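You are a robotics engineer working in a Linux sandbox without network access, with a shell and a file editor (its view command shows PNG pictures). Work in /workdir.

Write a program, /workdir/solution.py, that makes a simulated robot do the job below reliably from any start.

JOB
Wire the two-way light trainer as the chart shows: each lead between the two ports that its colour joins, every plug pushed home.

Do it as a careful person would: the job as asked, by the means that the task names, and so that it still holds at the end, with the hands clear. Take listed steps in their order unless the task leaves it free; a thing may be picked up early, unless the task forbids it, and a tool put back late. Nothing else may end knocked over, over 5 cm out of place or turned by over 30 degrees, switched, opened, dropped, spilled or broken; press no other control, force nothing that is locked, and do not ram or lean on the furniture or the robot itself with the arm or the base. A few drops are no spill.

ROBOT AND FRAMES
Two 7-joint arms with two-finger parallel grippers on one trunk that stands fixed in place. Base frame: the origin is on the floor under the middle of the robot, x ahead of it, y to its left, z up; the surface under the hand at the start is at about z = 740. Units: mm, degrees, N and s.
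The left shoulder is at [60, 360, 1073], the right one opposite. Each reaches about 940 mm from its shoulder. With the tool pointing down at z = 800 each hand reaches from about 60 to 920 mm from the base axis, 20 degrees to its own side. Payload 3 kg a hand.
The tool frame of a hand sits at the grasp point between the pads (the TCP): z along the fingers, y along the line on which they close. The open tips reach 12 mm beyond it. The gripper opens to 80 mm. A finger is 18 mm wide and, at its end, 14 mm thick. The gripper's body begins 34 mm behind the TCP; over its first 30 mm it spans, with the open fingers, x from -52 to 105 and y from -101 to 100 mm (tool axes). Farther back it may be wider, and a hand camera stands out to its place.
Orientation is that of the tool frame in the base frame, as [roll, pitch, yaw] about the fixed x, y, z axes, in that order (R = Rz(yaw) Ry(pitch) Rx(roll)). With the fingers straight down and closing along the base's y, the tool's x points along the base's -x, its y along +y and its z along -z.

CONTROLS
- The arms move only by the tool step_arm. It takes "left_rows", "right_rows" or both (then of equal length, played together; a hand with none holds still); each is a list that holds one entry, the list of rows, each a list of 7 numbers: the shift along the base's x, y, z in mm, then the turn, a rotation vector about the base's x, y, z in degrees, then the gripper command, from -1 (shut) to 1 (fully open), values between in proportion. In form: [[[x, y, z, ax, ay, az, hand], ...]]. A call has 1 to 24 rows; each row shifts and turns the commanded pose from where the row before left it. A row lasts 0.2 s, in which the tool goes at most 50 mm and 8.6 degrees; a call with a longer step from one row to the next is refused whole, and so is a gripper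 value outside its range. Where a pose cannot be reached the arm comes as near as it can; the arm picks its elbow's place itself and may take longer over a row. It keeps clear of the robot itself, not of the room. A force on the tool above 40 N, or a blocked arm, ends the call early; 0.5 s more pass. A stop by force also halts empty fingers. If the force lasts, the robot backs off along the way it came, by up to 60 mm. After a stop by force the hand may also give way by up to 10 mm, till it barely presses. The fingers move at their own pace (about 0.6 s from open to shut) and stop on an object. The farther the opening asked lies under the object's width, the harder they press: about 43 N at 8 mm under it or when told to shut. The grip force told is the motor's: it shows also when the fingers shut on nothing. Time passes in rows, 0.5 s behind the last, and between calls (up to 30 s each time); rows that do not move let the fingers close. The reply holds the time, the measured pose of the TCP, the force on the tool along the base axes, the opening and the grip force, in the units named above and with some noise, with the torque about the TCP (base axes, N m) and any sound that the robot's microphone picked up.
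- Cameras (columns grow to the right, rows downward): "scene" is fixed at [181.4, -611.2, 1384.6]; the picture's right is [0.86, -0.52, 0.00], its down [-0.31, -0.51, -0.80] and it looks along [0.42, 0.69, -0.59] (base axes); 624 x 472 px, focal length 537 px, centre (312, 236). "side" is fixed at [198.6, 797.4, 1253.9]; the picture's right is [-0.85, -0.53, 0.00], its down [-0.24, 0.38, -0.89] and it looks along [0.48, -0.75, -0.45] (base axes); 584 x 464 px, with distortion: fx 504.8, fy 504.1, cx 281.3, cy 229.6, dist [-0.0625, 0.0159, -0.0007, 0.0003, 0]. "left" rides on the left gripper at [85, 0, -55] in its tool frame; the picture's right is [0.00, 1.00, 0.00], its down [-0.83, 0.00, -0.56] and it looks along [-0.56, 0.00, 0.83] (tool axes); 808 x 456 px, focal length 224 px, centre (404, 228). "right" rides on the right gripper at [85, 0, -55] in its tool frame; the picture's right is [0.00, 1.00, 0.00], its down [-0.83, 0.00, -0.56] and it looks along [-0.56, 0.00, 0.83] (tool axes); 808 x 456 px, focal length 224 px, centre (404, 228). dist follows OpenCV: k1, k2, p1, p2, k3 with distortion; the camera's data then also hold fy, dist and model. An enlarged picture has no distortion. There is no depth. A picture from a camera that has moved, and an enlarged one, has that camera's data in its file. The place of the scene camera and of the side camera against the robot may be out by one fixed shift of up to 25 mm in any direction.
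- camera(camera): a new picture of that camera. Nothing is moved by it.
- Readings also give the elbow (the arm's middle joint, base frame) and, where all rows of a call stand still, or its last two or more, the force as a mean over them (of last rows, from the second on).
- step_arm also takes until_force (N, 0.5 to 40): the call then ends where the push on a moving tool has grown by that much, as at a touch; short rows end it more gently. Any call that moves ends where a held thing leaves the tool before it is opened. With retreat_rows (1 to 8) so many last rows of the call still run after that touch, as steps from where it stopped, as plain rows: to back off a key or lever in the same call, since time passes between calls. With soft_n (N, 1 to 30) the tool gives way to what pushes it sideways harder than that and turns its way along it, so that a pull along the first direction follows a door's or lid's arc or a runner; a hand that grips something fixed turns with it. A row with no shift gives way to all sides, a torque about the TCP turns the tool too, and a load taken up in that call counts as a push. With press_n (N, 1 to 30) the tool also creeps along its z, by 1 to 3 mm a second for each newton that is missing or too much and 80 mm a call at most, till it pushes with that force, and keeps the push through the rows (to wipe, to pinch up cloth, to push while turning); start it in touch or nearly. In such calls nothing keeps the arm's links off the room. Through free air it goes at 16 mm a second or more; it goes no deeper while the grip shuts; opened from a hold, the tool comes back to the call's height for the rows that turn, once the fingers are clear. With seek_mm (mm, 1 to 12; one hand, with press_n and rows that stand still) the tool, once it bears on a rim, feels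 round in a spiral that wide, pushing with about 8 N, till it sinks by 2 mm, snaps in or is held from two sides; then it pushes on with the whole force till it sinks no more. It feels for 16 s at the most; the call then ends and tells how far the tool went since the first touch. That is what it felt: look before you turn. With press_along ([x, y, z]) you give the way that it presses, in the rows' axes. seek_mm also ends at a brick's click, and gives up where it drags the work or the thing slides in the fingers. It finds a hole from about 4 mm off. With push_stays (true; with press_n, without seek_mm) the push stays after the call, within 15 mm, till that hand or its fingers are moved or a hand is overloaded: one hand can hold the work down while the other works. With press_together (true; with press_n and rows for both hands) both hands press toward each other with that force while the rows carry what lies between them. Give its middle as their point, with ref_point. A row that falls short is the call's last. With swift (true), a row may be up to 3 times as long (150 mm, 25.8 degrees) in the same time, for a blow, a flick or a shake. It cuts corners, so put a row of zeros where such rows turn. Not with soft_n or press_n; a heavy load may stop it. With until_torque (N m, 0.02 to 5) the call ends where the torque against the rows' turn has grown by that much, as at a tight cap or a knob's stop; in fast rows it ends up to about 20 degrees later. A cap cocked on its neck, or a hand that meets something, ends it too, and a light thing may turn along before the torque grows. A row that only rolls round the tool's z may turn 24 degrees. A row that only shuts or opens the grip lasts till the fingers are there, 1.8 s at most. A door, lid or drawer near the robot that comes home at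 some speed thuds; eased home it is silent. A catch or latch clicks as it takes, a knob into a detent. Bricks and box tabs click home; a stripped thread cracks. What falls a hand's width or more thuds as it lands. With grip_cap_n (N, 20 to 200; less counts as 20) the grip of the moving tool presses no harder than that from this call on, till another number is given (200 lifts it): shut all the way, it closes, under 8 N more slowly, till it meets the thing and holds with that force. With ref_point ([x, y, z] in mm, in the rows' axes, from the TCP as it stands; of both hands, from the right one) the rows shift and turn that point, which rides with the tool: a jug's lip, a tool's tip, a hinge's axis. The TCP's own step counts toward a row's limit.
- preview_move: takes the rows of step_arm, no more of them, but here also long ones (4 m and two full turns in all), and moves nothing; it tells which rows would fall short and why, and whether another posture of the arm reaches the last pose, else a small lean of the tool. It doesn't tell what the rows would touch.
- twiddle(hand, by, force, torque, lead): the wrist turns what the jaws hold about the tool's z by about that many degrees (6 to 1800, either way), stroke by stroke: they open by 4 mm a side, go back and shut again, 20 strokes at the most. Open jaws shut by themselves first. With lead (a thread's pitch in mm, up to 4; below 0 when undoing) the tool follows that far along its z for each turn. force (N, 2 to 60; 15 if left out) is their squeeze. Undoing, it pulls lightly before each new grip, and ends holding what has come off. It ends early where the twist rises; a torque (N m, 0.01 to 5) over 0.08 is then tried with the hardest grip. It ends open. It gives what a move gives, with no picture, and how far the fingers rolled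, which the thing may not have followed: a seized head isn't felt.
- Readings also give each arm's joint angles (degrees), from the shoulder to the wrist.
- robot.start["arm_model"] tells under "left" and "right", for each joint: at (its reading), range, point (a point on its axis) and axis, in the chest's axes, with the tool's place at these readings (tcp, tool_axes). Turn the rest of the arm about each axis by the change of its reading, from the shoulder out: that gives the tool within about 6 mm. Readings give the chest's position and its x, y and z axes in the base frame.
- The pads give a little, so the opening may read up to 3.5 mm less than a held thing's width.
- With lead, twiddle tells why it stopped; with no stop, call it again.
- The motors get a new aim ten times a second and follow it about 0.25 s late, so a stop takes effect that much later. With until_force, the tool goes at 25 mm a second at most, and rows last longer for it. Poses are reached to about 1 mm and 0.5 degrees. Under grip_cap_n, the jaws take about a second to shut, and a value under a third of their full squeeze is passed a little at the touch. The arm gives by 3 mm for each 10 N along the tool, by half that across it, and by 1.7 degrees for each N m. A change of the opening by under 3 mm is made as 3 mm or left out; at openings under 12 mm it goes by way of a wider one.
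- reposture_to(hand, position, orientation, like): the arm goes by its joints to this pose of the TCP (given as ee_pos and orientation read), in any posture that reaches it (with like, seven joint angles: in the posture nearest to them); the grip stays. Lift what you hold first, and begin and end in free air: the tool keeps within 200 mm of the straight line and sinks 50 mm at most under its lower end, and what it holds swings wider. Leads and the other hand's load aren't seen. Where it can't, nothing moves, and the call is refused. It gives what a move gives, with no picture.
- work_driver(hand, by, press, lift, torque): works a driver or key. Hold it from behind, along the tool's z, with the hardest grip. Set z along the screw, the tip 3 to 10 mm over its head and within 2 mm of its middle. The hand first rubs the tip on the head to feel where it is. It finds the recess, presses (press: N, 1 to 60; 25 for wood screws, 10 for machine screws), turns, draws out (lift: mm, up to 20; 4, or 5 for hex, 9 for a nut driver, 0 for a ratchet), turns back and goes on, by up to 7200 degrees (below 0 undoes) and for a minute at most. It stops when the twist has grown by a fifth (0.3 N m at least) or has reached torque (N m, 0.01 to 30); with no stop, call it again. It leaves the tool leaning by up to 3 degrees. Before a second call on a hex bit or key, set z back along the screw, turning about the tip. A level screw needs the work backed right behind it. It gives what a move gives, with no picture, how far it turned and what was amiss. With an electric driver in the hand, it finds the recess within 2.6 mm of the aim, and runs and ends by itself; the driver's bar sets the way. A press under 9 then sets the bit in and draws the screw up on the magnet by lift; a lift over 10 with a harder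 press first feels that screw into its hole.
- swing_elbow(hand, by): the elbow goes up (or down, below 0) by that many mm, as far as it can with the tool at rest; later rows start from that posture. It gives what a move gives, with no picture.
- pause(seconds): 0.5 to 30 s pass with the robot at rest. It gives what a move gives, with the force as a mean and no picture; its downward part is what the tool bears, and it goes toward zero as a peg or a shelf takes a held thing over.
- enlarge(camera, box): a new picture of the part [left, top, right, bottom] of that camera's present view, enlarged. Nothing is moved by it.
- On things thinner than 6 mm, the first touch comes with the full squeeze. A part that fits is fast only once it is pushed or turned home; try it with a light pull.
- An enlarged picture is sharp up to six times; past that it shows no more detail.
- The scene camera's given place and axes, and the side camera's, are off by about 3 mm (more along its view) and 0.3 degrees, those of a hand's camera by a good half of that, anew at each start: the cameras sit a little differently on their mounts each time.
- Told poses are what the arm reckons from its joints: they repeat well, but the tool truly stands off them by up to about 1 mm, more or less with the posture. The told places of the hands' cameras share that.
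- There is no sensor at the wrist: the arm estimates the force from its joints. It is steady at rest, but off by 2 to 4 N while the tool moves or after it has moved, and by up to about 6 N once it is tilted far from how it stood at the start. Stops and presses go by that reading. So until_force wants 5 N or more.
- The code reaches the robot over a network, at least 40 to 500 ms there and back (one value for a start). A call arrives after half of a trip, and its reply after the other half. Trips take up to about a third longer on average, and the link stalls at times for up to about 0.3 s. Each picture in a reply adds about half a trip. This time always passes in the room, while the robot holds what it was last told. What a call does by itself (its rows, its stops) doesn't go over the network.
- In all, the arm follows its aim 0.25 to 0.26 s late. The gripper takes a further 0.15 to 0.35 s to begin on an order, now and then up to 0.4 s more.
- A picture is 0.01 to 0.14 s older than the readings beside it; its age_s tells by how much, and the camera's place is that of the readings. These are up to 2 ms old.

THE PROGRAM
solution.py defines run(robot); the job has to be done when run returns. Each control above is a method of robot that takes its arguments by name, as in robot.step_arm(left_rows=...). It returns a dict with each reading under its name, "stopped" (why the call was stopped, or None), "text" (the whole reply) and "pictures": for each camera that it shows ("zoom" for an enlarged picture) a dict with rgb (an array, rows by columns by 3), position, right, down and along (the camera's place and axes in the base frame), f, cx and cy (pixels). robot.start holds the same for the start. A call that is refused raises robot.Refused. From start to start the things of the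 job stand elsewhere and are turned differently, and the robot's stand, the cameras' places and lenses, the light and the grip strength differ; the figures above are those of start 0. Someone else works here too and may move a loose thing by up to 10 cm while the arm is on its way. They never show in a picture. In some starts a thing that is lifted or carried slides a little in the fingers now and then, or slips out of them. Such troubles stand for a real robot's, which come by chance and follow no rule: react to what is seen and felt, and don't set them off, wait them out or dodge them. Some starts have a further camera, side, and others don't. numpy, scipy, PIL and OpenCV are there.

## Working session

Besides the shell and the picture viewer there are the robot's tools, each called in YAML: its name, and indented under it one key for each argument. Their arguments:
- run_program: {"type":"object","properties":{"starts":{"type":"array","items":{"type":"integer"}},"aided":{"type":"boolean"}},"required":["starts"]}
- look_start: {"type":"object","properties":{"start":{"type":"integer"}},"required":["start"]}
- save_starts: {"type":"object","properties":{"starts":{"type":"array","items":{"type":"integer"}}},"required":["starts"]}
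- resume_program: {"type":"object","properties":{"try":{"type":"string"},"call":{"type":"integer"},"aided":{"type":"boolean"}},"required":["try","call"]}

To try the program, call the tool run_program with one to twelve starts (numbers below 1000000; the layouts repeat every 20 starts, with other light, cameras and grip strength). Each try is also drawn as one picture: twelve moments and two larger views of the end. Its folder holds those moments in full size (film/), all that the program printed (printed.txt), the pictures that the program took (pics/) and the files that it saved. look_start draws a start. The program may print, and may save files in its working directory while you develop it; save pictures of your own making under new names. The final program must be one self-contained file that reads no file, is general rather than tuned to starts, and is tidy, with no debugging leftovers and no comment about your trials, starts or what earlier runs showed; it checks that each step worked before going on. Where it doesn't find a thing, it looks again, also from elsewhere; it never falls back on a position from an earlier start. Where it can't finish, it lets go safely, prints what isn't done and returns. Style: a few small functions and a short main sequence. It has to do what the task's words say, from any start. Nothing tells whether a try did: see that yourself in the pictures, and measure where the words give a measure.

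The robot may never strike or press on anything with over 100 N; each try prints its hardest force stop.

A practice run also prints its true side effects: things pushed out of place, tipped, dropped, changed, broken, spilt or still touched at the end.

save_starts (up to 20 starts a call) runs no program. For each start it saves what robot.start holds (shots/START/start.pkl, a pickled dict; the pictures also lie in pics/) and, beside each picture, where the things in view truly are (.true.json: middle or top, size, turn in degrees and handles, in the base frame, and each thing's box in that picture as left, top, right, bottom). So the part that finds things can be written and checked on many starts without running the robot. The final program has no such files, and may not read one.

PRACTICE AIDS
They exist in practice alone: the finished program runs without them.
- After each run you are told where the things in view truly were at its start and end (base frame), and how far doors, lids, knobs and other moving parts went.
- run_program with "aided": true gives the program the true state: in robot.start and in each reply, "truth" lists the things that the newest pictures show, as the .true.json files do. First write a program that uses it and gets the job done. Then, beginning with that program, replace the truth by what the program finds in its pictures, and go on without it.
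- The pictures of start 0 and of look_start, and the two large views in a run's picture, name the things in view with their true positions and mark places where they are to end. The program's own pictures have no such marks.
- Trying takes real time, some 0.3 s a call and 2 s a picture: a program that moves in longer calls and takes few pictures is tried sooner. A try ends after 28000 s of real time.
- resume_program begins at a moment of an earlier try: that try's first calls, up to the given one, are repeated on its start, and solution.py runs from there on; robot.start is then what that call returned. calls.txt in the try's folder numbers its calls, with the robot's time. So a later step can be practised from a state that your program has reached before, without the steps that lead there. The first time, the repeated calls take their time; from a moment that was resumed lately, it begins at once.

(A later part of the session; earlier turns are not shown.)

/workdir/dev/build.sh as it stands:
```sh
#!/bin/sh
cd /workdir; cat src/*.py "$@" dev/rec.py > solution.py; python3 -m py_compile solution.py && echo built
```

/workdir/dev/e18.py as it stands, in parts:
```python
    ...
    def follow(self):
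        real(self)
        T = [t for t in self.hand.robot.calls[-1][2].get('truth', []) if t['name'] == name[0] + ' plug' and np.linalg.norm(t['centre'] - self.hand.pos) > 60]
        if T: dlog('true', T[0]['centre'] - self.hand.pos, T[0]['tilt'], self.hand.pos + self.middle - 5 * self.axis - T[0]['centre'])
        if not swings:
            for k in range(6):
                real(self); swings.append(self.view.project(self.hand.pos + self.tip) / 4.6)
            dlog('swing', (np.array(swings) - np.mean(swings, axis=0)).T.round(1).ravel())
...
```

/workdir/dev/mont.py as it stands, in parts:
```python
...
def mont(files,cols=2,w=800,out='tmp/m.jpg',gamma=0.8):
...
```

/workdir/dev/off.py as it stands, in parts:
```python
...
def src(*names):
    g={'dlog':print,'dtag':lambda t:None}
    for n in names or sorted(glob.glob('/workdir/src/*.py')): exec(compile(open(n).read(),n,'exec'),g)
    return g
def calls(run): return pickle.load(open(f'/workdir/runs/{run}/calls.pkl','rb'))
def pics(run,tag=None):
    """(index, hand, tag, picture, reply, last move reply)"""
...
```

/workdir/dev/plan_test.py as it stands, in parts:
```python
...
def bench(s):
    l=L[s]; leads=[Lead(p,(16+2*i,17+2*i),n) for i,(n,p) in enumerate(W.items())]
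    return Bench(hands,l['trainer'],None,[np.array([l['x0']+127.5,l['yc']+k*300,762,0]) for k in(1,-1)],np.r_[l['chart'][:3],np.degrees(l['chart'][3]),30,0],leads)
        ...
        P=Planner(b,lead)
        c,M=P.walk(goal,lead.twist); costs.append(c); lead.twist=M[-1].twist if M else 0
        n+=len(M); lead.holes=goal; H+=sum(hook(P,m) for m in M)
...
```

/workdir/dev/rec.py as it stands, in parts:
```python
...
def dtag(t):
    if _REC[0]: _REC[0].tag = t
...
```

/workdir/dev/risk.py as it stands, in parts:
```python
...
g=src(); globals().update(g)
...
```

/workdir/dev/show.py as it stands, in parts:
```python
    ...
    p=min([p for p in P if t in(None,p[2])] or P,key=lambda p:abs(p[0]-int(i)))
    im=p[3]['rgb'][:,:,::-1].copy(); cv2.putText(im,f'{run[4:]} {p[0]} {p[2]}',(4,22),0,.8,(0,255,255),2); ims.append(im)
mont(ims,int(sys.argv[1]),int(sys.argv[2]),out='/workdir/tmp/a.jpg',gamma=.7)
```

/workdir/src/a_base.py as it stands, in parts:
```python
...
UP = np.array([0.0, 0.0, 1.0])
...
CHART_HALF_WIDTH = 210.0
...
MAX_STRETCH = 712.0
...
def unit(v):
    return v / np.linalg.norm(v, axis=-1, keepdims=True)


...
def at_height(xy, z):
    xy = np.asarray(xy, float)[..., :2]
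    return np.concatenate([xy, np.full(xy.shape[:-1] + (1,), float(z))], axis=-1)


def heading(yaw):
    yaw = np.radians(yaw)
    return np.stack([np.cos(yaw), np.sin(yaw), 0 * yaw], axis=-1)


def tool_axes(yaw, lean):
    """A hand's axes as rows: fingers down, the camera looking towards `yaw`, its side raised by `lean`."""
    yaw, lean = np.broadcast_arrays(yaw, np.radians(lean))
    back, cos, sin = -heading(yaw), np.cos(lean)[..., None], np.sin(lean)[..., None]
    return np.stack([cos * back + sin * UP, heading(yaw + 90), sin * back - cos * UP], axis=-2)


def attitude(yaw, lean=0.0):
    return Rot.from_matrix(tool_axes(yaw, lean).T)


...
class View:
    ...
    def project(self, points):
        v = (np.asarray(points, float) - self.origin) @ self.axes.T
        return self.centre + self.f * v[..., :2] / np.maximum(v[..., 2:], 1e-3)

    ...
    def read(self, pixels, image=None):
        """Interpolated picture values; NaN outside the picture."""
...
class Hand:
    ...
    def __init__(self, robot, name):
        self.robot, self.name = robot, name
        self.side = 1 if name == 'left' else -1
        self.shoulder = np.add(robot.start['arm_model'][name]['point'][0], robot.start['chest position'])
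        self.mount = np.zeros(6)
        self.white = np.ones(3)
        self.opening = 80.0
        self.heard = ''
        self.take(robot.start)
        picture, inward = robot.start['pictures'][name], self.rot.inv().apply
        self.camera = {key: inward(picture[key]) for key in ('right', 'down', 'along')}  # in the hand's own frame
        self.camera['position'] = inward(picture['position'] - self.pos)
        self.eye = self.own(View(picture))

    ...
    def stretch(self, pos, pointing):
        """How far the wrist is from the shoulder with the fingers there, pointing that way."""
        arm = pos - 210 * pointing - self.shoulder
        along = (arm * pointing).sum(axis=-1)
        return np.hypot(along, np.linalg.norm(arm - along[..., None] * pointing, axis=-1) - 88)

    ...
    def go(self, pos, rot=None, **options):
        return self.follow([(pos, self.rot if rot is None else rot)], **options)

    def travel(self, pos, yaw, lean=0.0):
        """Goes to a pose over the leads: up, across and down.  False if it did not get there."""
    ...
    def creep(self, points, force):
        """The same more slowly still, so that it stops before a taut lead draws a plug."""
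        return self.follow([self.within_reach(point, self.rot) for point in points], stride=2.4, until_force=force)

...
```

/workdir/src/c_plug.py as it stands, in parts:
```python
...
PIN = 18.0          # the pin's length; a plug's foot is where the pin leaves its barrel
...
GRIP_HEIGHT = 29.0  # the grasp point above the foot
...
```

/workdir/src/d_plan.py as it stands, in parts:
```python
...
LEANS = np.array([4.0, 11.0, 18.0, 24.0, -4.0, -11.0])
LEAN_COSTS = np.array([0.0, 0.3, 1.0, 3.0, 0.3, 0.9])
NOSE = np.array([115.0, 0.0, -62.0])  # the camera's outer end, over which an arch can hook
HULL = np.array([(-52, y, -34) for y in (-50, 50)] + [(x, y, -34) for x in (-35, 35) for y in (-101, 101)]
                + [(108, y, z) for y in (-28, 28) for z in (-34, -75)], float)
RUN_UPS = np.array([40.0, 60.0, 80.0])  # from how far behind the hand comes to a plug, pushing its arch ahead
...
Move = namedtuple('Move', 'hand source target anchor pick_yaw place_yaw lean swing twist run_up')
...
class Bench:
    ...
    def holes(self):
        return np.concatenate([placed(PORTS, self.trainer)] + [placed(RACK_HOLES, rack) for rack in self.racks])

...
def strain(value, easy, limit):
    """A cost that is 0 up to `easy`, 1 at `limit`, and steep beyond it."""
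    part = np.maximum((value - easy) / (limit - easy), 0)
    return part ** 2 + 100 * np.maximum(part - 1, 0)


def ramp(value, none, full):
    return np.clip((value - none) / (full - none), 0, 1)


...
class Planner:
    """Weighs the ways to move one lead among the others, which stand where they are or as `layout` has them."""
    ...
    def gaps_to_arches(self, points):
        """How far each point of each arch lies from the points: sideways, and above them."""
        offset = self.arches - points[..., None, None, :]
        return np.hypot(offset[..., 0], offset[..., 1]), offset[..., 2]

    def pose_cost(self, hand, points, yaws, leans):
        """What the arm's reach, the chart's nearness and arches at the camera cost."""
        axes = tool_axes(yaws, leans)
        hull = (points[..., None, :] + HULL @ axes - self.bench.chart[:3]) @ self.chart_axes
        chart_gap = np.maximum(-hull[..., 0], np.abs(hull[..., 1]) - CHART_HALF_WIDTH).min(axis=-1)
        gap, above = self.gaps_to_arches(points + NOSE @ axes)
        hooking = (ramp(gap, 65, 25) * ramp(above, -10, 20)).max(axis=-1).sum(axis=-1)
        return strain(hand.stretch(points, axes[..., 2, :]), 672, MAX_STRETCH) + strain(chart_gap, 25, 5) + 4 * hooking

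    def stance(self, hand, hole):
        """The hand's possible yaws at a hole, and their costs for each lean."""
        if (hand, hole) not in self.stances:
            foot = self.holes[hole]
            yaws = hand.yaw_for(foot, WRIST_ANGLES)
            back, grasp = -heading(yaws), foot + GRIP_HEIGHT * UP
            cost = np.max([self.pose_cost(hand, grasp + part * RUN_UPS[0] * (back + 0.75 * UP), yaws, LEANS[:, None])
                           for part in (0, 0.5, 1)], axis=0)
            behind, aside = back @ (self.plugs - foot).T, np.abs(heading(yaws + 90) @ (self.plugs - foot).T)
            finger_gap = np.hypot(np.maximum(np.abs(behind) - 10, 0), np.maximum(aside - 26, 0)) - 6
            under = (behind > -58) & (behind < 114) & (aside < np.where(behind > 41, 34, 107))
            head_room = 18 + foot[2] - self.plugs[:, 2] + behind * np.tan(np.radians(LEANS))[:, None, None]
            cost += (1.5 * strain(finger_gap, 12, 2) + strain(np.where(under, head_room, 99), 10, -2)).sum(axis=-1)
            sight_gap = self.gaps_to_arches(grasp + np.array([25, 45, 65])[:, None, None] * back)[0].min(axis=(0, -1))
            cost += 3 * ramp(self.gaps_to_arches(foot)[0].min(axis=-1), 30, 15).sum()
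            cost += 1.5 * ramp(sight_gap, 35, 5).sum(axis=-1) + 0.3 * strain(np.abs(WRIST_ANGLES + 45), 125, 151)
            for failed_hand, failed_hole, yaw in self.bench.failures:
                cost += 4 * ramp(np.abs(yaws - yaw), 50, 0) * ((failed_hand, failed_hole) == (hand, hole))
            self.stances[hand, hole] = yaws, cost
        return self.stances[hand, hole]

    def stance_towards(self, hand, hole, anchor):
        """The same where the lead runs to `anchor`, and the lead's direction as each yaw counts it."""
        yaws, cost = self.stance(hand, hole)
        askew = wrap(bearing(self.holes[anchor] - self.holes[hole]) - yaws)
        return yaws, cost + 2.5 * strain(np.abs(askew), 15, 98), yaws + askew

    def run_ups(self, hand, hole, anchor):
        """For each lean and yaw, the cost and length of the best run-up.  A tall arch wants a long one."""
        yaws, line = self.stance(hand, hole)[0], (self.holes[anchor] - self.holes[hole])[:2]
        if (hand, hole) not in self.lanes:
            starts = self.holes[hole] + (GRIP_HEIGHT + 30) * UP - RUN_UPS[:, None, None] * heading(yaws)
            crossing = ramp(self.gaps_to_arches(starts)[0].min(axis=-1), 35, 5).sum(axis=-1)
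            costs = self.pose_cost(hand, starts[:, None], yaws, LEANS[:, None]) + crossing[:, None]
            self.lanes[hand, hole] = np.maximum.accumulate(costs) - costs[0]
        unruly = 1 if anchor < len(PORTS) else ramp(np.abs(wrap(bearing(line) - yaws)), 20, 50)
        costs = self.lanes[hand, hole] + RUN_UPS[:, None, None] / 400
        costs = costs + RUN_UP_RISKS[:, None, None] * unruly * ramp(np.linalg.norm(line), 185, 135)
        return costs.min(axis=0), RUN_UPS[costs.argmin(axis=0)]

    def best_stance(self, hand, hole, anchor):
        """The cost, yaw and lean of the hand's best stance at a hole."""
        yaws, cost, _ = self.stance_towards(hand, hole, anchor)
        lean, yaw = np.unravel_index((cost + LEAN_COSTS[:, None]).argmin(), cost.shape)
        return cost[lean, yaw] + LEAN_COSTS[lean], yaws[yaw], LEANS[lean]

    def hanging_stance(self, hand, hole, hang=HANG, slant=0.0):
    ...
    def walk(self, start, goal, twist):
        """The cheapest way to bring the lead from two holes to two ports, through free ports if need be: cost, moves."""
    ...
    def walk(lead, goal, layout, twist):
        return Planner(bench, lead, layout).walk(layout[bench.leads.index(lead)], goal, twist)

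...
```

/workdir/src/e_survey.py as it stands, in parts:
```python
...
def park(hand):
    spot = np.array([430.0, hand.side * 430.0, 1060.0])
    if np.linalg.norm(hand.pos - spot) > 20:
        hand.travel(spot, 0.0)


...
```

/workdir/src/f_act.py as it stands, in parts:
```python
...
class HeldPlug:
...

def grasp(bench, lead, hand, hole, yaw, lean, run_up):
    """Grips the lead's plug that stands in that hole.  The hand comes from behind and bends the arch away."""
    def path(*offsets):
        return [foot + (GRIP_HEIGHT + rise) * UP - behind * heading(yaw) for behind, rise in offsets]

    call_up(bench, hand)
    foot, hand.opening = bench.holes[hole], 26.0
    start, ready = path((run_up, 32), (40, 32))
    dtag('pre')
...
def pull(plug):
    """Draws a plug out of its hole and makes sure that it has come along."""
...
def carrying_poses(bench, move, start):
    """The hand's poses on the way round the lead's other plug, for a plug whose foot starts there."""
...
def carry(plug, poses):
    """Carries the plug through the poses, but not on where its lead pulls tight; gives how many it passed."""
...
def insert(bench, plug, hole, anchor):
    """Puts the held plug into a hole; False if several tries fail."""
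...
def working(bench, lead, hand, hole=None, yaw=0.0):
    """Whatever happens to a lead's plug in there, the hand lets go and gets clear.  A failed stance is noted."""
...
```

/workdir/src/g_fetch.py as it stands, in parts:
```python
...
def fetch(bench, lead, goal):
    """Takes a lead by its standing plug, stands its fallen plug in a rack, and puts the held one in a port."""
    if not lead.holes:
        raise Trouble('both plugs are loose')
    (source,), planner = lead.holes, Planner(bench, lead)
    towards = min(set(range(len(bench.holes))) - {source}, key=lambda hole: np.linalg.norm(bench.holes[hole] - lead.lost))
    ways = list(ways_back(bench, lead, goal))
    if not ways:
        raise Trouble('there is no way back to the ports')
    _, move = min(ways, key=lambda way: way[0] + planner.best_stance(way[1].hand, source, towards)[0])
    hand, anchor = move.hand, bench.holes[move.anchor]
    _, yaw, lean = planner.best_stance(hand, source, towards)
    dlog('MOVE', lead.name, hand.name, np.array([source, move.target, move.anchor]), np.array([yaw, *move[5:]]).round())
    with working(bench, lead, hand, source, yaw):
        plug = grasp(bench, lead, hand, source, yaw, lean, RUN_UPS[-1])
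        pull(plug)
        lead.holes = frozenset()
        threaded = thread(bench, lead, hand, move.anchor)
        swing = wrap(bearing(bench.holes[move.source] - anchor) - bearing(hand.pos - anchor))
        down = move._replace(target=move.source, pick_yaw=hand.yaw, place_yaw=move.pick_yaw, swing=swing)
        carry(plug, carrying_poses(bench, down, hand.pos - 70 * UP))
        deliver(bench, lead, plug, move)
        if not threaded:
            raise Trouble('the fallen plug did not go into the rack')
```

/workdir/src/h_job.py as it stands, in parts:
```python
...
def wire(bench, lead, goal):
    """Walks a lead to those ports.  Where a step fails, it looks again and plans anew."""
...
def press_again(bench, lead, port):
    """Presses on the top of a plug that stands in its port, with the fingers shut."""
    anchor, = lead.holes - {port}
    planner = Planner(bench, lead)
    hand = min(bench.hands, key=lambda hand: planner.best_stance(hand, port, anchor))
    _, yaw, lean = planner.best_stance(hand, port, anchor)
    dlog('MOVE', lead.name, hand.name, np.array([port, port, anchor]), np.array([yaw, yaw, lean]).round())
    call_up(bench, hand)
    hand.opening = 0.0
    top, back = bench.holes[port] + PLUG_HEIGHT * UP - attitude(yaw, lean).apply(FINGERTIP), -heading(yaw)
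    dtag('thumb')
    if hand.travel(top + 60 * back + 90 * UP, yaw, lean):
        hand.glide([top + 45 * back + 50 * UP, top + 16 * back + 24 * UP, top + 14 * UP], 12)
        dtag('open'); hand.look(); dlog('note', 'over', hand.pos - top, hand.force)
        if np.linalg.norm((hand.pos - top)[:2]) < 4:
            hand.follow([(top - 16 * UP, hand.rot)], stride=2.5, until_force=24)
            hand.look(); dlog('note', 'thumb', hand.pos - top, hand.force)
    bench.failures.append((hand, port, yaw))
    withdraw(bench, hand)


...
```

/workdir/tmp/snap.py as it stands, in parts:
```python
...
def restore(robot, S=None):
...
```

View /workdir/tmp/a.jpg

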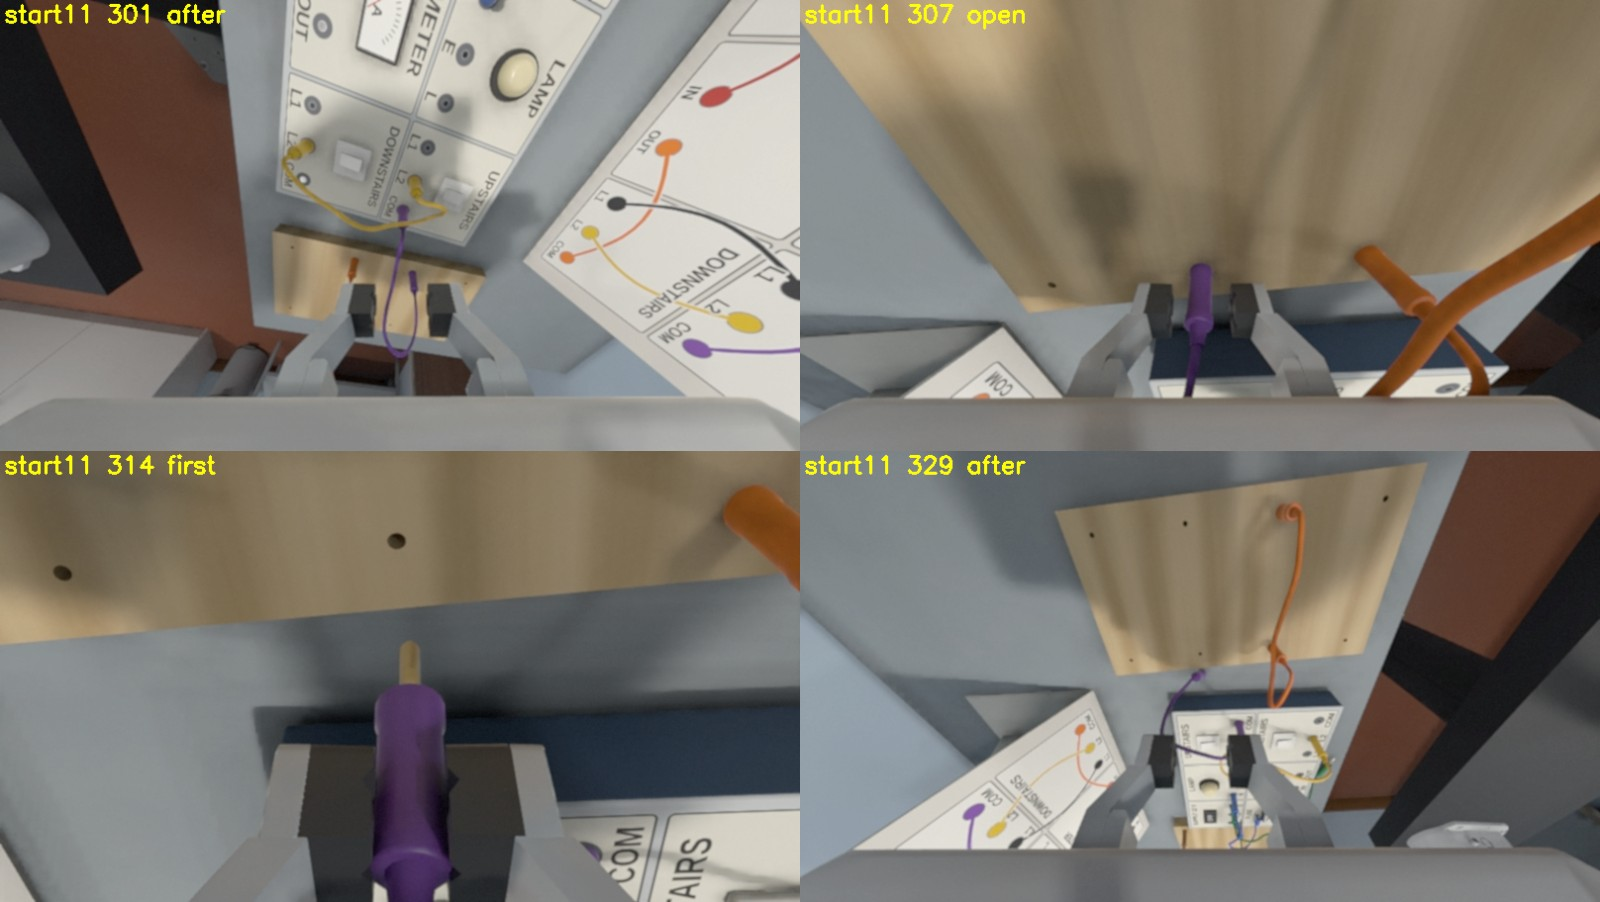

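```bash
cd /workdir && mkdir -p old/src_038 && cp src/*.py old/src_038/ && python3 - <<'E'
import re
def sub(f,a,b,n=1):
    s=open(f).read(); assert s.count(a)>=1,(f,a); open(f,'w').write(s.replace(a,b) if n==0 else s.replace(a,b,n))
sub('src/a_base.py',"""        self.mount = np.zeros(6)
""","""        self.perch = np.array([430.0, self.side * 430.0, 1060.0])  # where it waits
        self.mount = np.zeros(6)
""")
sub('src/e_survey.py',"""    spot = np.array([430.0, hand.side * 430.0, 1060.0])
    if np.linalg.norm(hand.pos - spot) > 20:
        hand.travel(spot, 0.0)
""","""    if np.linalg.norm(hand.pos - hand.perch) > 20:
        hand.travel(hand.perch, 0.0)
""")
sub('src/d_plan.py','''        """What the arm's reach, the chart's nearness and arches at the camera cost."""
        axes = tool_axes(yaws, leans)
        hull = (points[..., None, :] + HULL @ axes - self.bench.chart[:3]) @ self.chart_axes
        chart_gap = np.maximum(-hull[..., 0], np.abs(hull[..., 1]) - CHART_HALF_WIDTH).min(axis=-1)
        gap, above = self.gaps_to_arches(points + NOSE @ axes)
        hooking = (ramp(gap, 65, 25) * ramp(above, -10, 20)).max(axis=-1).sum(axis=-1)
        return strain(hand.stretch(points, axes[..., 2, :]), 672, MAX_STRETCH) + strain(chart_gap, 25, 5) + 4 * hooking
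''','''        """What the arm's reach, the nearness of the chart and the other hand, and arches at the camera cost."""
        axes = tool_axes(yaws, leans)
        hull = points[..., None, :] + HULL @ axes
        hand_gap = np.linalg.norm(hull[..., :2] - hand.perch[:2] * [1, -1], axis=-1).min(axis=-1)
        hull = (hull - self.bench.chart[:3]) @ self.chart_axes
        chart_gap = np.maximum(-hull[..., 0], np.abs(hull[..., 1]) - CHART_HALF_WIDTH).min(axis=-1)
        gap, above = self.gaps_to_arches(points + NOSE @ axes)
        hooking = (ramp(gap, 65, 25) * ramp(above, -10, 20)).max(axis=-1).sum(axis=-1)
        return (strain(hand.stretch(points, axes[..., 2, :]), 672, MAX_STRETCH) + strain(chart_gap, 25, 5)
                + strain(hand_gap, 190, 150) + 4 * hooking)
''')
sub('src/d_plan.py','''            self.lanes[hand, hole] = np.maximum.accumulate(costs) - costs[0]
''','''            behind, aside = self.neighbours(hole, yaws)
            in_lane = ramp(np.abs(aside - 20), 15, 11) * ramp(np.abs(behind - 28), 30, 20)
            self.lanes[hand, hole] = np.maximum.accumulate(costs) - costs[0] + 10 * in_lane.sum(axis=-1)
''')
sub('src/d_plan.py','''            behind, aside = back @ (self.plugs - foot).T, np.abs(heading(yaws + 90) @ (self.plugs - foot).T)
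''','''            behind, aside = self.neighbours(hole, yaws)
''')
sub('src/d_plan.py','''    def pose_cost(self''','''    def neighbours(self, hole, yaws):
        """For a hand at that hole, how far behind it the other plugs stand, and how far aside."""
        offsets = (self.plugs - self.holes[hole]).T
        return -heading(yaws) @ offsets, np.abs(heading(yaws + 90) @ offsets)

    def pose_cost(self''')
sub('src/d_plan.py','''        """The cost, yaw and lean of the hand's best stance at a hole."""
        yaws, cost, _ = self.stance_towards(hand, hole, anchor)
        lean, yaw = np.unravel_index((cost + LEAN_COSTS[:, None]).argmin(), cost.shape)
        return cost[lean, yaw] + LEAN_COSTS[lean], yaws[yaw], LEANS[lean]
''','''        """The cost, yaw, lean and run-up of the hand's best way to a plug."""
        yaws, cost, _ = self.stance_towards(hand, hole, anchor)
        lane_cost, run_ups = self.run_ups(hand, hole, anchor)
        cost = cost + lane_cost + LEAN_COSTS[:, None]
        lean, yaw = np.unravel_index(cost.argmin(), cost.shape)
        return cost[lean, yaw], yaws[yaw], LEANS[lean], run_ups[lean, yaw]
''')
sub('src/g_fetch.py',"    _, yaw, lean = planner.best_stance(hand, source, towards)","    _, yaw, lean, run_up = planner.best_stance(hand, source, towards)")
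sub('src/g_fetch.py',"yaw, lean, RUN_UPS[-1])","yaw, lean, run_up)")
sub('src/h_job.py',"planner.best_stance(hand, port, anchor))\n    _, yaw, lean = ","planner.best_stance(hand, port, anchor)[0])\n    _, yaw, lean, _ = ")
sub('dev/plan_test.py',"P.walk(goal,lead.twist)","P.walk(lead.holes,goal,lead.twist)")
E
cat dev/off.py | head -30
cat > dev/stance_test.py <<'E'
import sys; sys.path.insert(0,'dev')
from plan_test import *
for s in (5,3,0,12):
    b=bench(s); Ld={l.colour:l for l in b.leads}
    Ld['green'].holes=Ld['green'].ports
    for tow in (0,10,17):
      P=Planner(b,Ld['blue'])
      print(s,round(np.degrees(b.trainer[3])),tow,[np.round(P.best_stance(h,3,tow),1).tolist() for h in hands])
E
OMP_NUM_THREADS=1 python3 dev/stance_test.py; (OMP_NUM_THREADS=1 python3 dev/plan_test.py q 0 1 2 3 4 5 6 7 8 9 > tmp/p1.txt & OMP_NUM_THREADS=1 python3 dev/plan_test.py q 10 11 12 13 14 15 16 17 18 19 > tmp/p2.txt; wait; cat tmp/p1.txt tmp/p2.txt)
```

```text
import pickle,glob,cv2,numpy as np,sys,os
np.set_printoptions(precision=2,suppress=True,linewidth=200)
def src(*names):
    g={'dlog':print,'dtag':lambda t:None}
    for n in names or sorted(glob.glob('/workdir/src/*.py')): exec(compile(open(n).read(),n,'exec'),g)
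    return g
def calls(run): return pickle.load(open(f'/workdir/runs/{run}/calls.pkl','rb'))
def pics(run,tag=None):
    """(index, hand, tag, picture, reply, last move reply)"""
    out=[]; last=None
    files=sorted((f for f in glob.glob(f'/workdir/runs/{run}/pics/*.png') if not os.path.basename(f).startswith('000_')),key=lambda f:int(os.path.basename(f).split('_')[0]))
    C=calls(run); idx=[i for i,c in enumerate(C) if c[0] in('camera','enlarge')]; files=dict(zip(idx[::-1],files[::-1]))
    for i,(name,k,r,t) in enumerate(C):
        if 'left_ee_pos' in r and name not in('camera','enlarge'): last=r
        if name in('camera','enlarge') and (tag is None or t.startswith(tag)):
            c,p=next(iter(r['pictures'].items())); p=dict(p)
            f=files[i]; assert f.endswith(c+'.png')
            if not os.path.exists(f): continue
            p['rgb']=cv2.imread(f)[:,:,::-1].copy()
            out.append((i,k['camera'],t,p,r,last))
    return out
5 -4 0 [[7.8, -0.0, -4.0, 80.0], [5.5, 88.0, 4.0, 80.0]]
5 -4 10 [[7.3, -180.0, 18.0, 80.0], [5.8, 172.0, 4.0, 80.0]]
5 -4 17 [[5.9, -192.0, 11.0, 40.0], [4.6, 88.0, 4.0, 40.0]]
3 -4 0 [[7.7, 3.1, 4.0, 80.0], [5.5, 90.2, 4.0, 80.0]]
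3 -4 10 [[7.1, -188.9, 18.0, 80.0], [6.2, 90.2, 4.0, 80.0]]
3 -4 17 [[5.8, -188.9, 11.0, 40.0], [4.6, 90.2, 4.0, 40.0]]
0 -12 0 [[5.8, 80.3, 4.0, 80.0], [5.5, 75.1, 4.0, 80.0]]
0 -12 10 [[5.7, -195.7, 4.0, 80.0], [6.3, 159.1, 11.0, 80.0]]
0 -12 17 [[5.0, 80.3, 4.0, 40.0], [4.8, 75.1, 4.0, 40.0]]
12 -4 0 [[9.2, 5.1, -11.0, 80.0], [6.7, 87.6, -4.0, 80.0]]
12 -4 10 [[13.5, -186.9, 24.0, 40.0], [7.4, 87.6, -4.0, 80.0]]
12 -4 17 [[9.1, -186.9, 24.0, 40.0], [5.8, 87.6, -4.0, 40.0]]
0 18 [114.5 108.8] 41s hook 0.1 blu2:2.7 gre2:5.9 blu1:1.0 yel2:3.9 bla3:6.9 bro2:2.4 red2:3.5 ora2:5.3 pur2:5.3
1 19 [145.4 142.5] 40s hook 1.4 red2:3.6 bla3:6.9 blu2:5.1 gre2:7.5 blu1:3.2 yel3:25.6 bro2:3.4 pur2:6.3 ora2:4.9
2 19 [120.9 115.5] 38s hook 0.0 blu2:1.9 gre2:5.7 blu1:1.0 bla4:6.3 red2:2.9 yel2:8.1 ora2:5.1 pur2:5.3 bro2:3.3
3 18 [119.8 114. ] 46s hook 0.1 blu2:2.2 gre2:6.6 blu1:1.0 yel2:3.3 bla3:9.4 bro2:3.9 pur2:7.3 ora2:3.9 red2:4.4
4 18 [114.2 108.4] 40s hook 0.0 blu2:4.2 gre2:4.9 blu1:1.2 yel2:1.9 bla3:6.5 ora2:3.7 pur2:6.8 red2:3.7 bro2:3.5
5 18 [124.  117.9] 34s hook 0.0 blu2:2.2 gre2:6.0 blu1:1.2 yel2:4.3 bla3:10.5 bro2:5.5 pur2:7.4 ora2:4.1 red2:4.6
6 19 [123.5 117.9] 38s hook 0.0 blu2:2.3 gre2:5.8 blu1:1.0 bla4:6.5 yel2:7.6 pur2:6.2 ora2:4.4 red2:3.2 bro2:4.9
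7 18 [114.9 109.1] 48s hook 0.0 blu2:3.2 gre2:6.2 blu1:1.2 yel2:3.1 bla3:6.3 pur2:6.2 ora2:4.5 bro2:2.2 red2:4.0
8 18 [119.2 113.4] 46s hook 0.1 blu2:5.6 gre2:7.5 blu1:1.1 bla3:5.2 yel2:5.5 pur2:6.1 bro2:3.2 red2:3.1 ora2:4.2
9 19 [119.  114.4] 33s hook 0.1 bla3:4.0 blu3:6.4 gre2:4.4 blu1:1.5 yel2:5.1 pur2:6.5 ora2:3.5 red2:3.4 bro2:3.7
10 18 [117.8 112. ] 42s hook 0.1 blu2:5.3 gre2:5.7 blu1:1.2 bla3:4.9 yel2:5.3 pur2:6.5 bro2:3.4 ora2:3.7 red2:4.1
11 18 [116.  109.9] 38s hook 0.0 blu2:3.6 gre2:4.7 blu1:1.1 yel2:4.2 bla3:7.1 pur2:6.3 bro2:2.6 ora2:3.9 red2:4.3
12 19 [163.3 157.7] 45s hook 0.1 gre2:3.6 blu3:7.6 gre1:1.9 yel2:12.8 bla3:9.7 pur2:8.1 ora2:3.7 bro2:29.9 red2:4.4
13 19 [119.6 114. ] 40s hook 0.1 blu2:2.0 gre2:5.6 blu1:1.0 yel2:4.0 bla4:7.7 ora2:5.0 pur2:5.6 bro2:2.5 red2:4.5
14 18 [121.2 114.9] 41s hook 0.1 blu2:3.0 gre2:5.8 blu1:1.0 yel2:2.7 bla3:9.8 ora2:3.9 pur2:8.0 red2:3.4 bro2:5.2
15 19 [125.6 120.7] 40s hook 0.1 blu2:3.4 gre3:5.4 blu1:1.5 yel2:3.0 bla3:10.6 pur2:8.3 ora2:3.3 red2:3.8 bro2:5.2
16 20 [123.9 120.3] 44s hook 0.3 blu2:2.5 gre3:5.8 blu1:1.1 yel2:2.5 bla4:7.3 pur2:9.3 ora2:3.4 red2:4.2 bro2:4.2
17 19 [122.3 119.1] 27s hook 0.1 bla3:5.3 blu3:6.0 gre2:4.3 blu1:1.6 yel2:6.8 pur2:8.7 ora2:3.5 red2:3.8 bro2:3.2
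18 18 [119.6 113.5] 52s hook 0.1 blu2:2.2 gre2:5.7 blu1:1.2 yel2:2.6 bla3:11.1 pur2:8.0 ora2:3.8 red2:3.4 bro2:3.5
19 19 [124.3 120.1] 38s hook 0.1 bla3:4.4 blu3:6.0 gre2:4.3 blu1:1.5 yel2:7.5 pur2:8.9 ora2:3.5 red2:3.7 bro2:4.2
```

```bash
cd /workdir && cat dev/snap.py; cat dev/e15.py; cat dev/summ.py
```

```text
# snap.py run idx -> tmp/snap.py with restore(robot) giving the bench as it was at that call
import sys,base64,zlib; sys.path.insert(0,'/workdir/dev')
from miss import *
import risk
def snapshot(run,idx):
    P=pics(run); M=mounts(run); L=open(f'/workdir/runs/{run}/log.txt').read(); C=calls(run)
    cal=[p for p in P if p[2]=='cal']; V=lambda p:View(p[3],M[p[1]][0])
    white={p[1]:panel_white(V(p),M[p[1]][1]) for p in cal}
    def fine(v,T):
        e=edge_map(v,1.0); return max((T+[0,0,0,d] for d in np.arange(-.006,.0061,.001)),key=lambda q:edge_score(v,e,PORT_LINE,placed(PORTS,q),UP).sum())
    poses={n:fine(V([p for p in cal if p[1]==n][0]),M[n][1]) for n in M}
    face=np.median([face_print(V(p),poses[p[1]]) for p in cal],axis=0)
    T=(poses['left']+poses['right'])/2
    for m in re.finditer(r'\[(\d+) [\d.]+\] follow \[(.*?)\] (\S+)',L):
        if int(m[1])<=idx and float(m[3])>.14: T[:2]=np.array(m[2].split(),float)[:2]
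    racks=[np.array(m.split(),float) for m in re.findall(r'\] rack \[(.*?)\]',L)][:2]; racks=[np.r_[r[:2],762,r[2]] for r in racks]; cols=[]
    for p,r in zip([p for p in P if p[2]=='rack'],racks):
        cols+=list(tint(np.reshape([plug_colour(V(p),f) for f in placed(RACK_HOLES,r)],(-1,2,3)).mean(1),white[p[1]]))
    chart=np.array(re.findall(r'\] chart \S+ \[(.*?)\]',L)[-1].split(),float)
    W=[(10,11),(2,4),(6,13),(0,9),(1,3),(12,15),(5,8),(7,14)]; holes=[{16+2*i,17+2*i} for i in range(8)]; tw=[0.]*8
    ms=[m for m in risk.moves([run]) if m['i']<idx]; done=[int(x) for x in re.findall(r'\[(\d+) [\d.]+\] push',L)]
    for m,n in zip(ms,ms[1:]+[{'i':idx}]):
        k=[i for i,h in enumerate(holes) if m['h'][2] in h][0]
        if m['grip'] and m['grip'][0]>8:
            holes[k]={m['h'][2]}|({m['h'][1]} if any(m['i']<d<=n['i'] for d in done) else set()); tw[k]=m['v'][4]
    return dict(mount={n:M[n][0] for n in M},white=white,camera={n:hand_of(run,n).camera for n in M},face=face.astype(np.float32),T=T,racks=racks,chart=chart,W=W,holes=holes,cols=cols,tw=tw)
RESTORE='''
def restore(robot, S=None):
    import pickle, base64, zlib
    S = S or pickle.loads(zlib.decompress(base64.b64decode(SNAP)))
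    robot.start = dict(robot.start); robot.start.setdefault('arm_model', S.get('arm_model'))
    if 'left' not in robot.start['pictures'] or 'rgb' not in robot.start['pictures']['left'] or 'right' not in robot.start['pictures']:
        robot.start['pictures'] = {n: robot.camera(camera=n)['pictures'][n] for n in ('left', 'right')}
    hands = [Hand(robot, n) for n in ('left', 'right')]
    for h in hands:
        h.mount, h.white, h.camera = S['mount'][h.name], S['white'][h.name], S['camera'][h.name]
        h.eye = h.own(View(robot.start['pictures'][h.name])); h.opening = 0.0 if h.width < 14 else h.width
    leads = [Lead(p, h, c) for p, h, c in zip(S['W'], S['holes'], S['cols'])]
    for l, t in zip(leads, S['tw']): l.twist = t
    return Bench(hands, S['T'], S['face'], S['racks'], S['chart'], leads)
'''
if __name__=='__main__':
    S=snapshot(sys.argv[1],int(sys.argv[2])); print(S['T'],S['holes'])
    open('/workdir/tmp/snap.py','w').write('\nSNAP = %r\n'%base64.b64encode(zlib.compress(pickle.dumps(S)))+RESTORE)

# ---- dev: deliberate drops, with recovery
_DROPS, _CHANCE = 2, 0.45
class _Enough(Exception): pass
def run(robot):
    global carry, fetch
    hands = [Hand(robot, 'left'), Hand(robot, 'right')]
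    bench = survey(robot, hands)
    rng = np.random.default_rng(int(abs(bench.trainer[0]) * 1000))
    real, real_fetch, count = carry, fetch, [0]
    def dropping(plug, poses):
        if busy or count[0] >= _DROPS or rng.random() > _CHANCE:
            return real(plug, poses)
        k = int(np.clip(rng.uniform(-0.1, 1.1), 0, 1) * (len(poses) - 1)) + 1
        real(plug, poses[:k]); dlog('note', 'DROP', k, len(poses), plug.hand.pos); count[0] += 1
        plug.hand.grip(40.0); plug.hand.play([np.zeros(6)] * 2); plug.hand.grip(0)
        raise Trouble('dropped on purpose')
    def fetching(bench, lead, goal):
        busy.append(1)
        try: real_fetch(bench, lead, goal)
        finally: busy.pop()
        ok = [stands_in(bench, lead, h) for h in lead.holes]
        dlog('note', 'FETCHED', count[0], ok); print('fetched', count[0], ok)
        if count[0] >= _DROPS: raise _Enough()
    busy = []
    carry, fetch = dropping, fetching
    try:
        for lead, goal in best_order(bench):
            wire(bench, lead, goal)
            if lead.holes != goal: print('gave up'); break
    except (_Enough, Snagged) as e:
        print(type(e).__name__, count[0])
# compact per-move summary of runs; only odd moves unless -a
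import sys,re; sys.path.insert(0,'/workdir/dev')
from off import *
SH='SL SN SE LN LE LL U1 U2 UC FI FO MI MO D1 D2 DC'.split()+['r']*16
def short(n): return {'SUPPLY L':'brn','SUPPLY N':'blu','SUPPLY E':'grn','LAMP L':'pur','UPSTAIRS L1':'blk','UPSTAIRS L2':'yel','FUSE OUT':'red','METER OUT':'ora'}.get(n.split(' - ')[0],n)
ALL='-a' in sys.argv
for run in [os.path.basename(d) for a in sys.argv[1:] if a!='-a' for d in sorted(glob.glob(f'/workdir/runs/{a}*' if len(a)==3 else f'/workdir/runs/{a}'),key=lambda d:int(d.split('start')[1]))]:
    rows=[]; C=calls(run); tail=[]; looks=0
    for l in open(f'/workdir/runs/{run}/log.txt'):
        m=re.match(r'\[(\d+) ([\d.]+)\] (\S+) ?(.*)',l)
        if not m: continue
        i,t,k,r=m.groups(); n=[float(x) for x in re.findall(r'-?\d+\.?\d*',r)]; add=''; odd=True
        if k=='MOVE':
            q=re.match(r'(.*) (left|right) \[(.*?)\] \[(.*?)\]',r); h=[int(x) for x in q[3].split()]
            rows.append([f"{i} {short(q[1])} {q[2][0]} {SH[h[0]]}>{SH[h[1]]} {[int(float(x)) for x in q[4].split()][:6]}".replace(', ',','),False,0]); continue
        elif k=='stand' and (np.hypot(*n[:2])>4 or n[3]<.45 or r.strip().endswith('False')): add=f' stand{n[:2]}q{n[3]}{r.split()[-1][0]}'
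        elif k=='grip' and not 10<n[0]<12: add=f' grip{n[0]}'
        elif k=='fit':
            bad=r[0]=='F' or abs(n[0])>6 or np.linalg.norm(n[1:4])>4
            add=f' f({n[0]:.0f}°,{np.linalg.norm(n[1:4]):.0f}mm,q{n[4]:.2f}'+('' if r[0]=='T' else '!')+')' if bad or ALL else ''; odd=r[0]=='F' or abs(n[0])>10
        elif k=='port' and (r[0]=='F' or np.hypot(*n[:2])>2): add=' noport' if r[0]=='F' else f' port{np.hypot(*n[:2]):.0f}'; odd=False
        elif k=='follow' and n[-1]<.25: add=f' follow{n[-1]}'
        elif k=='enter' and n[0]<=1: add=f' MISS{n[0]:.1f}'
        elif k=='push':
            w=r.split(); g=w[1]; sn=w[-1]=='True'; ok=(g!='none' and float(g)<.9) or (g=='none' and sn)
            add=f' p{n[0]:.0f}/{g[:3] if g!="none" else "-"}'+('s' if sn else '')+('' if ok else 'x'); odd=False; rows[-1][2]+=not ok
        elif k=='note' and r.startswith('caught'): add=f' caught@{i}[{n[0]:.0f},{n[1]:.0f},{n[2]:.0f}]'
        elif k=='note' and r.startswith('upright'): add=f' UPRIGHT{n[0]:.0f}'
        elif k=='straight': add=' str'; odd=False
        elif k=='audit':
            tail.append(f'audit@{i} {r} views {looks}'); looks=0
        elif k=='looked': looks+=1
        elif k=='!!' and 'the force on the tool changed by as much' in r: continue
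        elif k in('!!','note'): add=f' <{i} {r[:70]}>'
        elif k=='Traceback': add=' EXC'
        if add:
            if not rows: rows.append(['survey',False,0])
            rows[-1][0]+=add; rows[-1][1]|=odd
    print('==',run,len(rows),'moves, wiggled',sum(r[2]>0 for r in rows),f't={t}',*[f'[{i} {c[3]} {c[2]["heard"]}]' for i,c in enumerate(C) if c[2].get('heard') not in(None,'snap') and not(c[3]=='pull' and c[2]['heard']=='pop')])
    for r in rows:
        if ALL or r[1] or r[2]>1: print(' ',r[0])
    for r in tail: print(' ',r)
```

```bash
cd /workdir && python3 dev/snap.py 038_start5 172 && cat > dev/e20.py <<'E'

def run(robot):
    bench = restore(robot)
    blue = bench.leads[4]; blue.holes = frozenset([3]); blue.lost = np.array([709.7, 14.4, 904.4])
    bench.leads[1].holes = bench.leads[1].ports
    for l in bench.leads: print(sorted(l.holes), end=' ')
    wire(bench, blue, blue.ports)
    print(blue.holes)
E
dev/build.sh tmp/snap.py dev/e20.py
```

```text
[647.01 -92.95 779.82  -0.08] [{16, 17}, {2, 4}, {20, 21}, {22, 23}, {3}, {26, 27}, {28, 29}, {30, 31}]
built
```

resume_program:
  try: "038_start5"
  call: 172
  aided: true

```text
start 5: the program ran to its end; ended at 582 s after 80 calls; force stops 0; side effects: none; picture: runs/039_start5/film.png
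truly, at the start (base frame, mm): red lead middle [574.0, 204.0, 850.0]; red plug middle [574.0, 269.0, 773.0], turned -90.0 degrees; red plug middle [574.0, 139.0, 773.0], turned -90.0 degrees; green lead middle [659.0, 204.0, 850.0]; green plug middle [659.0, 269.0, 773.0], turned -90.0 degrees; green plug middle [659.0, 139.0, 773.0], turned -90.0 degrees; black lead middle [744.0, 204.0, 850.0]; black plug middle [744.0, 269.0, 773.0], turned -90.0 degrees; black plug middle [744.0, 139.0, 773.0], turned -90.0 degrees; brown lead middle [829.0, 204.0, 850.0]; brown plug middle [829.0, 269.0, 773.0], turned -90.0 degrees; brown plug middle [829.0, 139.0, 773.0], turned -90.0 degrees; blue lead middle [574.0, -396.0, 850.0]; blue plug middle [574.0, -331.0, 773.0], turned -90.0 degrees; blue plug middle [574.0, -461.0, 773.0], turned -90.0 degrees; orange lead middle [659.0, -396.0, 850.0]
truly, at the end (base frame, mm): red lead middle [570.0, 204.0, 850.0]; red plug middle [574.0, 269.0, 773.0], turned -93.0 degrees; red plug middle [574.0, 139.0, 773.0], turned -88.0 degrees; green lead middle [734.0, -57.0, 860.0]; green plug middle [707.0, -21.0, 791.0], turned 143.0 degrees; green plug middle [701.0, -97.0, 791.0], turned -70.0 degrees; black lead middle [734.0, 181.0, 835.0]; black plug middle [743.0, 268.0, 773.0], turned -90.0 degrees; black plug middle [745.0, 140.0, 773.0], turned -89.0 degrees; brown lead middle [829.0, 204.0, 850.0]; brown plug middle [829.0, 269.0, 773.0], turned -90.0 degrees; brown plug middle [829.0, 139.0, 773.0], turned -90.0 degrees; blue lead middle [696.0, -13.0, 848.0]; blue plug middle [710.0, 15.0, 791.0], turned 28.0 degrees; blue plug middle [704.0, -61.0, 791.0], turned 126.0 degrees; orange lead middle [662.0, -390.0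, 849.0]
[16, 17] [2, 4] [20, 21] [22, 23] [3] [26, 27] [28, 29] [30, 31] frozenset({1, 3})
```

```bash
cd /workdir && python3 dev/summ.py -a 039_start5 | cut -c1-700; python3 dev/snap.py 029_start11 301 && cat > dev/e21.py <<'E'

def run(robot):
    global carry
    bench = restore(robot)
    lead = bench.leads[6]; print(sorted(lead.holes))
    hand = bench.hands[1]
    move = Move(hand, 29, 5, 8, 83., 223., 4., 152., 164., 80.)
    def peek(tag):
        dtag(tag); robot.enlarge(camera='scene', box=[230, 150, 560, 400])
    with working(bench, lead, hand, 29, 83.):
        plug = grasp(bench, lead, hand, 29, 83., 4., 80.); peek('a')
        pull(plug); peek('b')
        poses = carrying_poses(bench, move, bench.holes[29])
        passed = carry(plug, poses); peek('c'); print(passed, len(poses), hand.force)
        if passed < len(poses):
            away = unit(at_height(bench.holes[29] - bench.holes[8], 0))
            low = bench.holes[29] + (GRIP_HEIGHT + PIN + 14) * UP
            hand.go(low, attitude(83., 4.), stride=10)
            print(hand.follow([(low + 10 * away, attitude(83., 30.))], stride=10, until_force=9), hand.force); peek('d')
            print(hand.creep([low + 55 * away + 20 * UP], 7), hand.force); peek('e')
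            hand.go(low, attitude(83., 4.), stride=10); peek('f')
            passed = carry(plug, poses); peek('g'); print(passed, len(poses), hand.force)
        if passed == len(poses): print(insert(bench, plug, 5, 8))
E
dev/build.sh tmp/snap.py dev/e21.py; python3 - <<'E'
import sys; sys.path.insert(0,'/workdir/dev')
from off import *
C=calls('029_start11'); g=src(); P=C[0][2]['pictures']; print(P.keys())
for c in P:
    if c in('scene','side'): print(c,g['View'](P[c],pixels=False).project(np.array([[645,-281,820.],[600,-170,820]])))
E
```

```text
== 039_start5 2 moves, wiggled 0 t=561.3
  2 blu l LN>SN [0,-223,4,-158,0,40] <16 hangs 0.91 [  34.03   -9.82 -207.27] 19.56 5.48> <20 hangs 0.94 [  36.39  -22.76 -219.96] 3.22 -110.88> <23 aimed [  34.23   -7.05 -206.83] 24.39> <29 stands [-0.4 -0.2  0. ] 0.74 True True> f(-21°,20mm,q0.37!) f(9°,1mm,q0.64) p18/-0.s
  52 blu l r>LN [-95,60,4,153,152,80] f(2°,0mm,q0.65) p18/-0.s
[552.63 -26.74 779.81  -0.06] [{16, 17}, {2}, {10}, {22, 23}, {3}, {26, 27}, {8, 29}, {14, 7}]
built
dict_keys(['scene', 'right', 'left', 'side'])
scene [[334.66 145.62]
 [334.93 179.21]]
side [[388.07 288.77]
 [336.96 270.13]]
```

```bash
cd /workdir && sed -i "s/dtag(tag); robot.enlarge(camera='scene', box=\[230, 150, 560, 400\])/dtag(tag); robot.enlarge(camera='scene', box=[260, 50, 420, 190])/" dev/e21.py && dev/build.sh tmp/snap.py dev/e21.py
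```

```text
built
```

resume_program:
  try: "029_start11"
  call: 301
  aided: true

```text
start 11: the program ran to its end; ended at 806 s after 42 calls; force stops 0; side effects: none; picture: runs/040_start11/film.png
truly, at the start (base frame, mm): red lead middle [474.0, 254.0, 850.0]; red plug middle [474.0, 319.0, 773.0], turned -90.0 degrees; red plug middle [474.0, 189.0, 773.0], turned -90.0 degrees; green lead middle [559.0, 254.0, 850.0]; green plug middle [559.0, 319.0, 773.0], turned -90.0 degrees; green plug middle [559.0, 189.0, 773.0], turned -90.0 degrees; black lead middle [644.0, 254.0, 850.0]; black plug middle [644.0, 319.0, 773.0], turned -90.0 degrees; black plug middle [644.0, 189.0, 773.0], turned -90.0 degrees; brown lead middle [729.0, 254.0, 850.0]; brown plug middle [729.0, 319.0, 773.0], turned -90.0 degrees; brown plug middle [729.0, 189.0, 773.0], turned -90.0 degrees; blue lead middle [474.0, -346.0, 850.0]; blue plug middle [474.0, -281.0, 773.0], turned -90.0 degrees; blue plug middle [474.0, -411.0, 773.0], turned -90.0 degrees; orange lead middle [559.0, -346.0, 850.0]
truly, at the end (base frame, mm): red lead middle [479.0, 231.0, 838.0]; red plug middle [474.0, 318.0, 773.0], turned -94.0 degrees; red plug middle [473.0, 188.0, 773.0], turned -96.0 degrees; green lead middle [523.0, 52.0, 803.0]; green plug middle [615.0, 46.0, 791.0], turned 128.0 degrees; green plug middle [433.0, -7.0, 746.0], turned 159.0 degrees; black lead middle [572.0, 110.0, 852.0]; black plug middle [506.0, 68.0, 791.0], turned 38.0 degrees; black plug middle [604.0, 93.0, 797.0], turned 13.0 degrees; brown lead middle [728.0, 232.0, 837.0]; brown plug middle [729.0, 318.0, 773.0], turned -90.0 degrees; brown plug middle [729.0, 189.0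, 773.0], turned -88.0 degrees; blue lead middle [606.0, 87.0, 821.0]; blue plug middle [613.0, 6.0, 791.0], turned -78.0 degrees; blue plug middle [565.0, 88.0, 789.0], turned -25.0 degrees; orange lead middle [573.0, -327.0, 839.0]
[8, 29]
1 23 [-1.6  0.7 -3.9]
True [ 1.3 -0.3  0.1]
True [2.1 0.8 0.1]
23 23 [ 0.4 -2.5  1.1]
True
```

```bash
cd /workdir && python3 - <<'E'
import sys; sys.path.insert(0,'/workdir/dev')
from off import *; from mont import mont
P=[p for p in pics('040_start11') if p[1]=='scene']; ims=[]
for p in P:
    im=p[3]['rgb'][:,:,::-1].copy(); cv2.putText(im,f'{p[0]} {p[2]}',(4,22),0,.8,(0,255,255),2); ims.append(im)
mont(ims,4,450,out='/workdir/tmp/a.jpg',gamma=.8)
E
```

```text
(no output)
```

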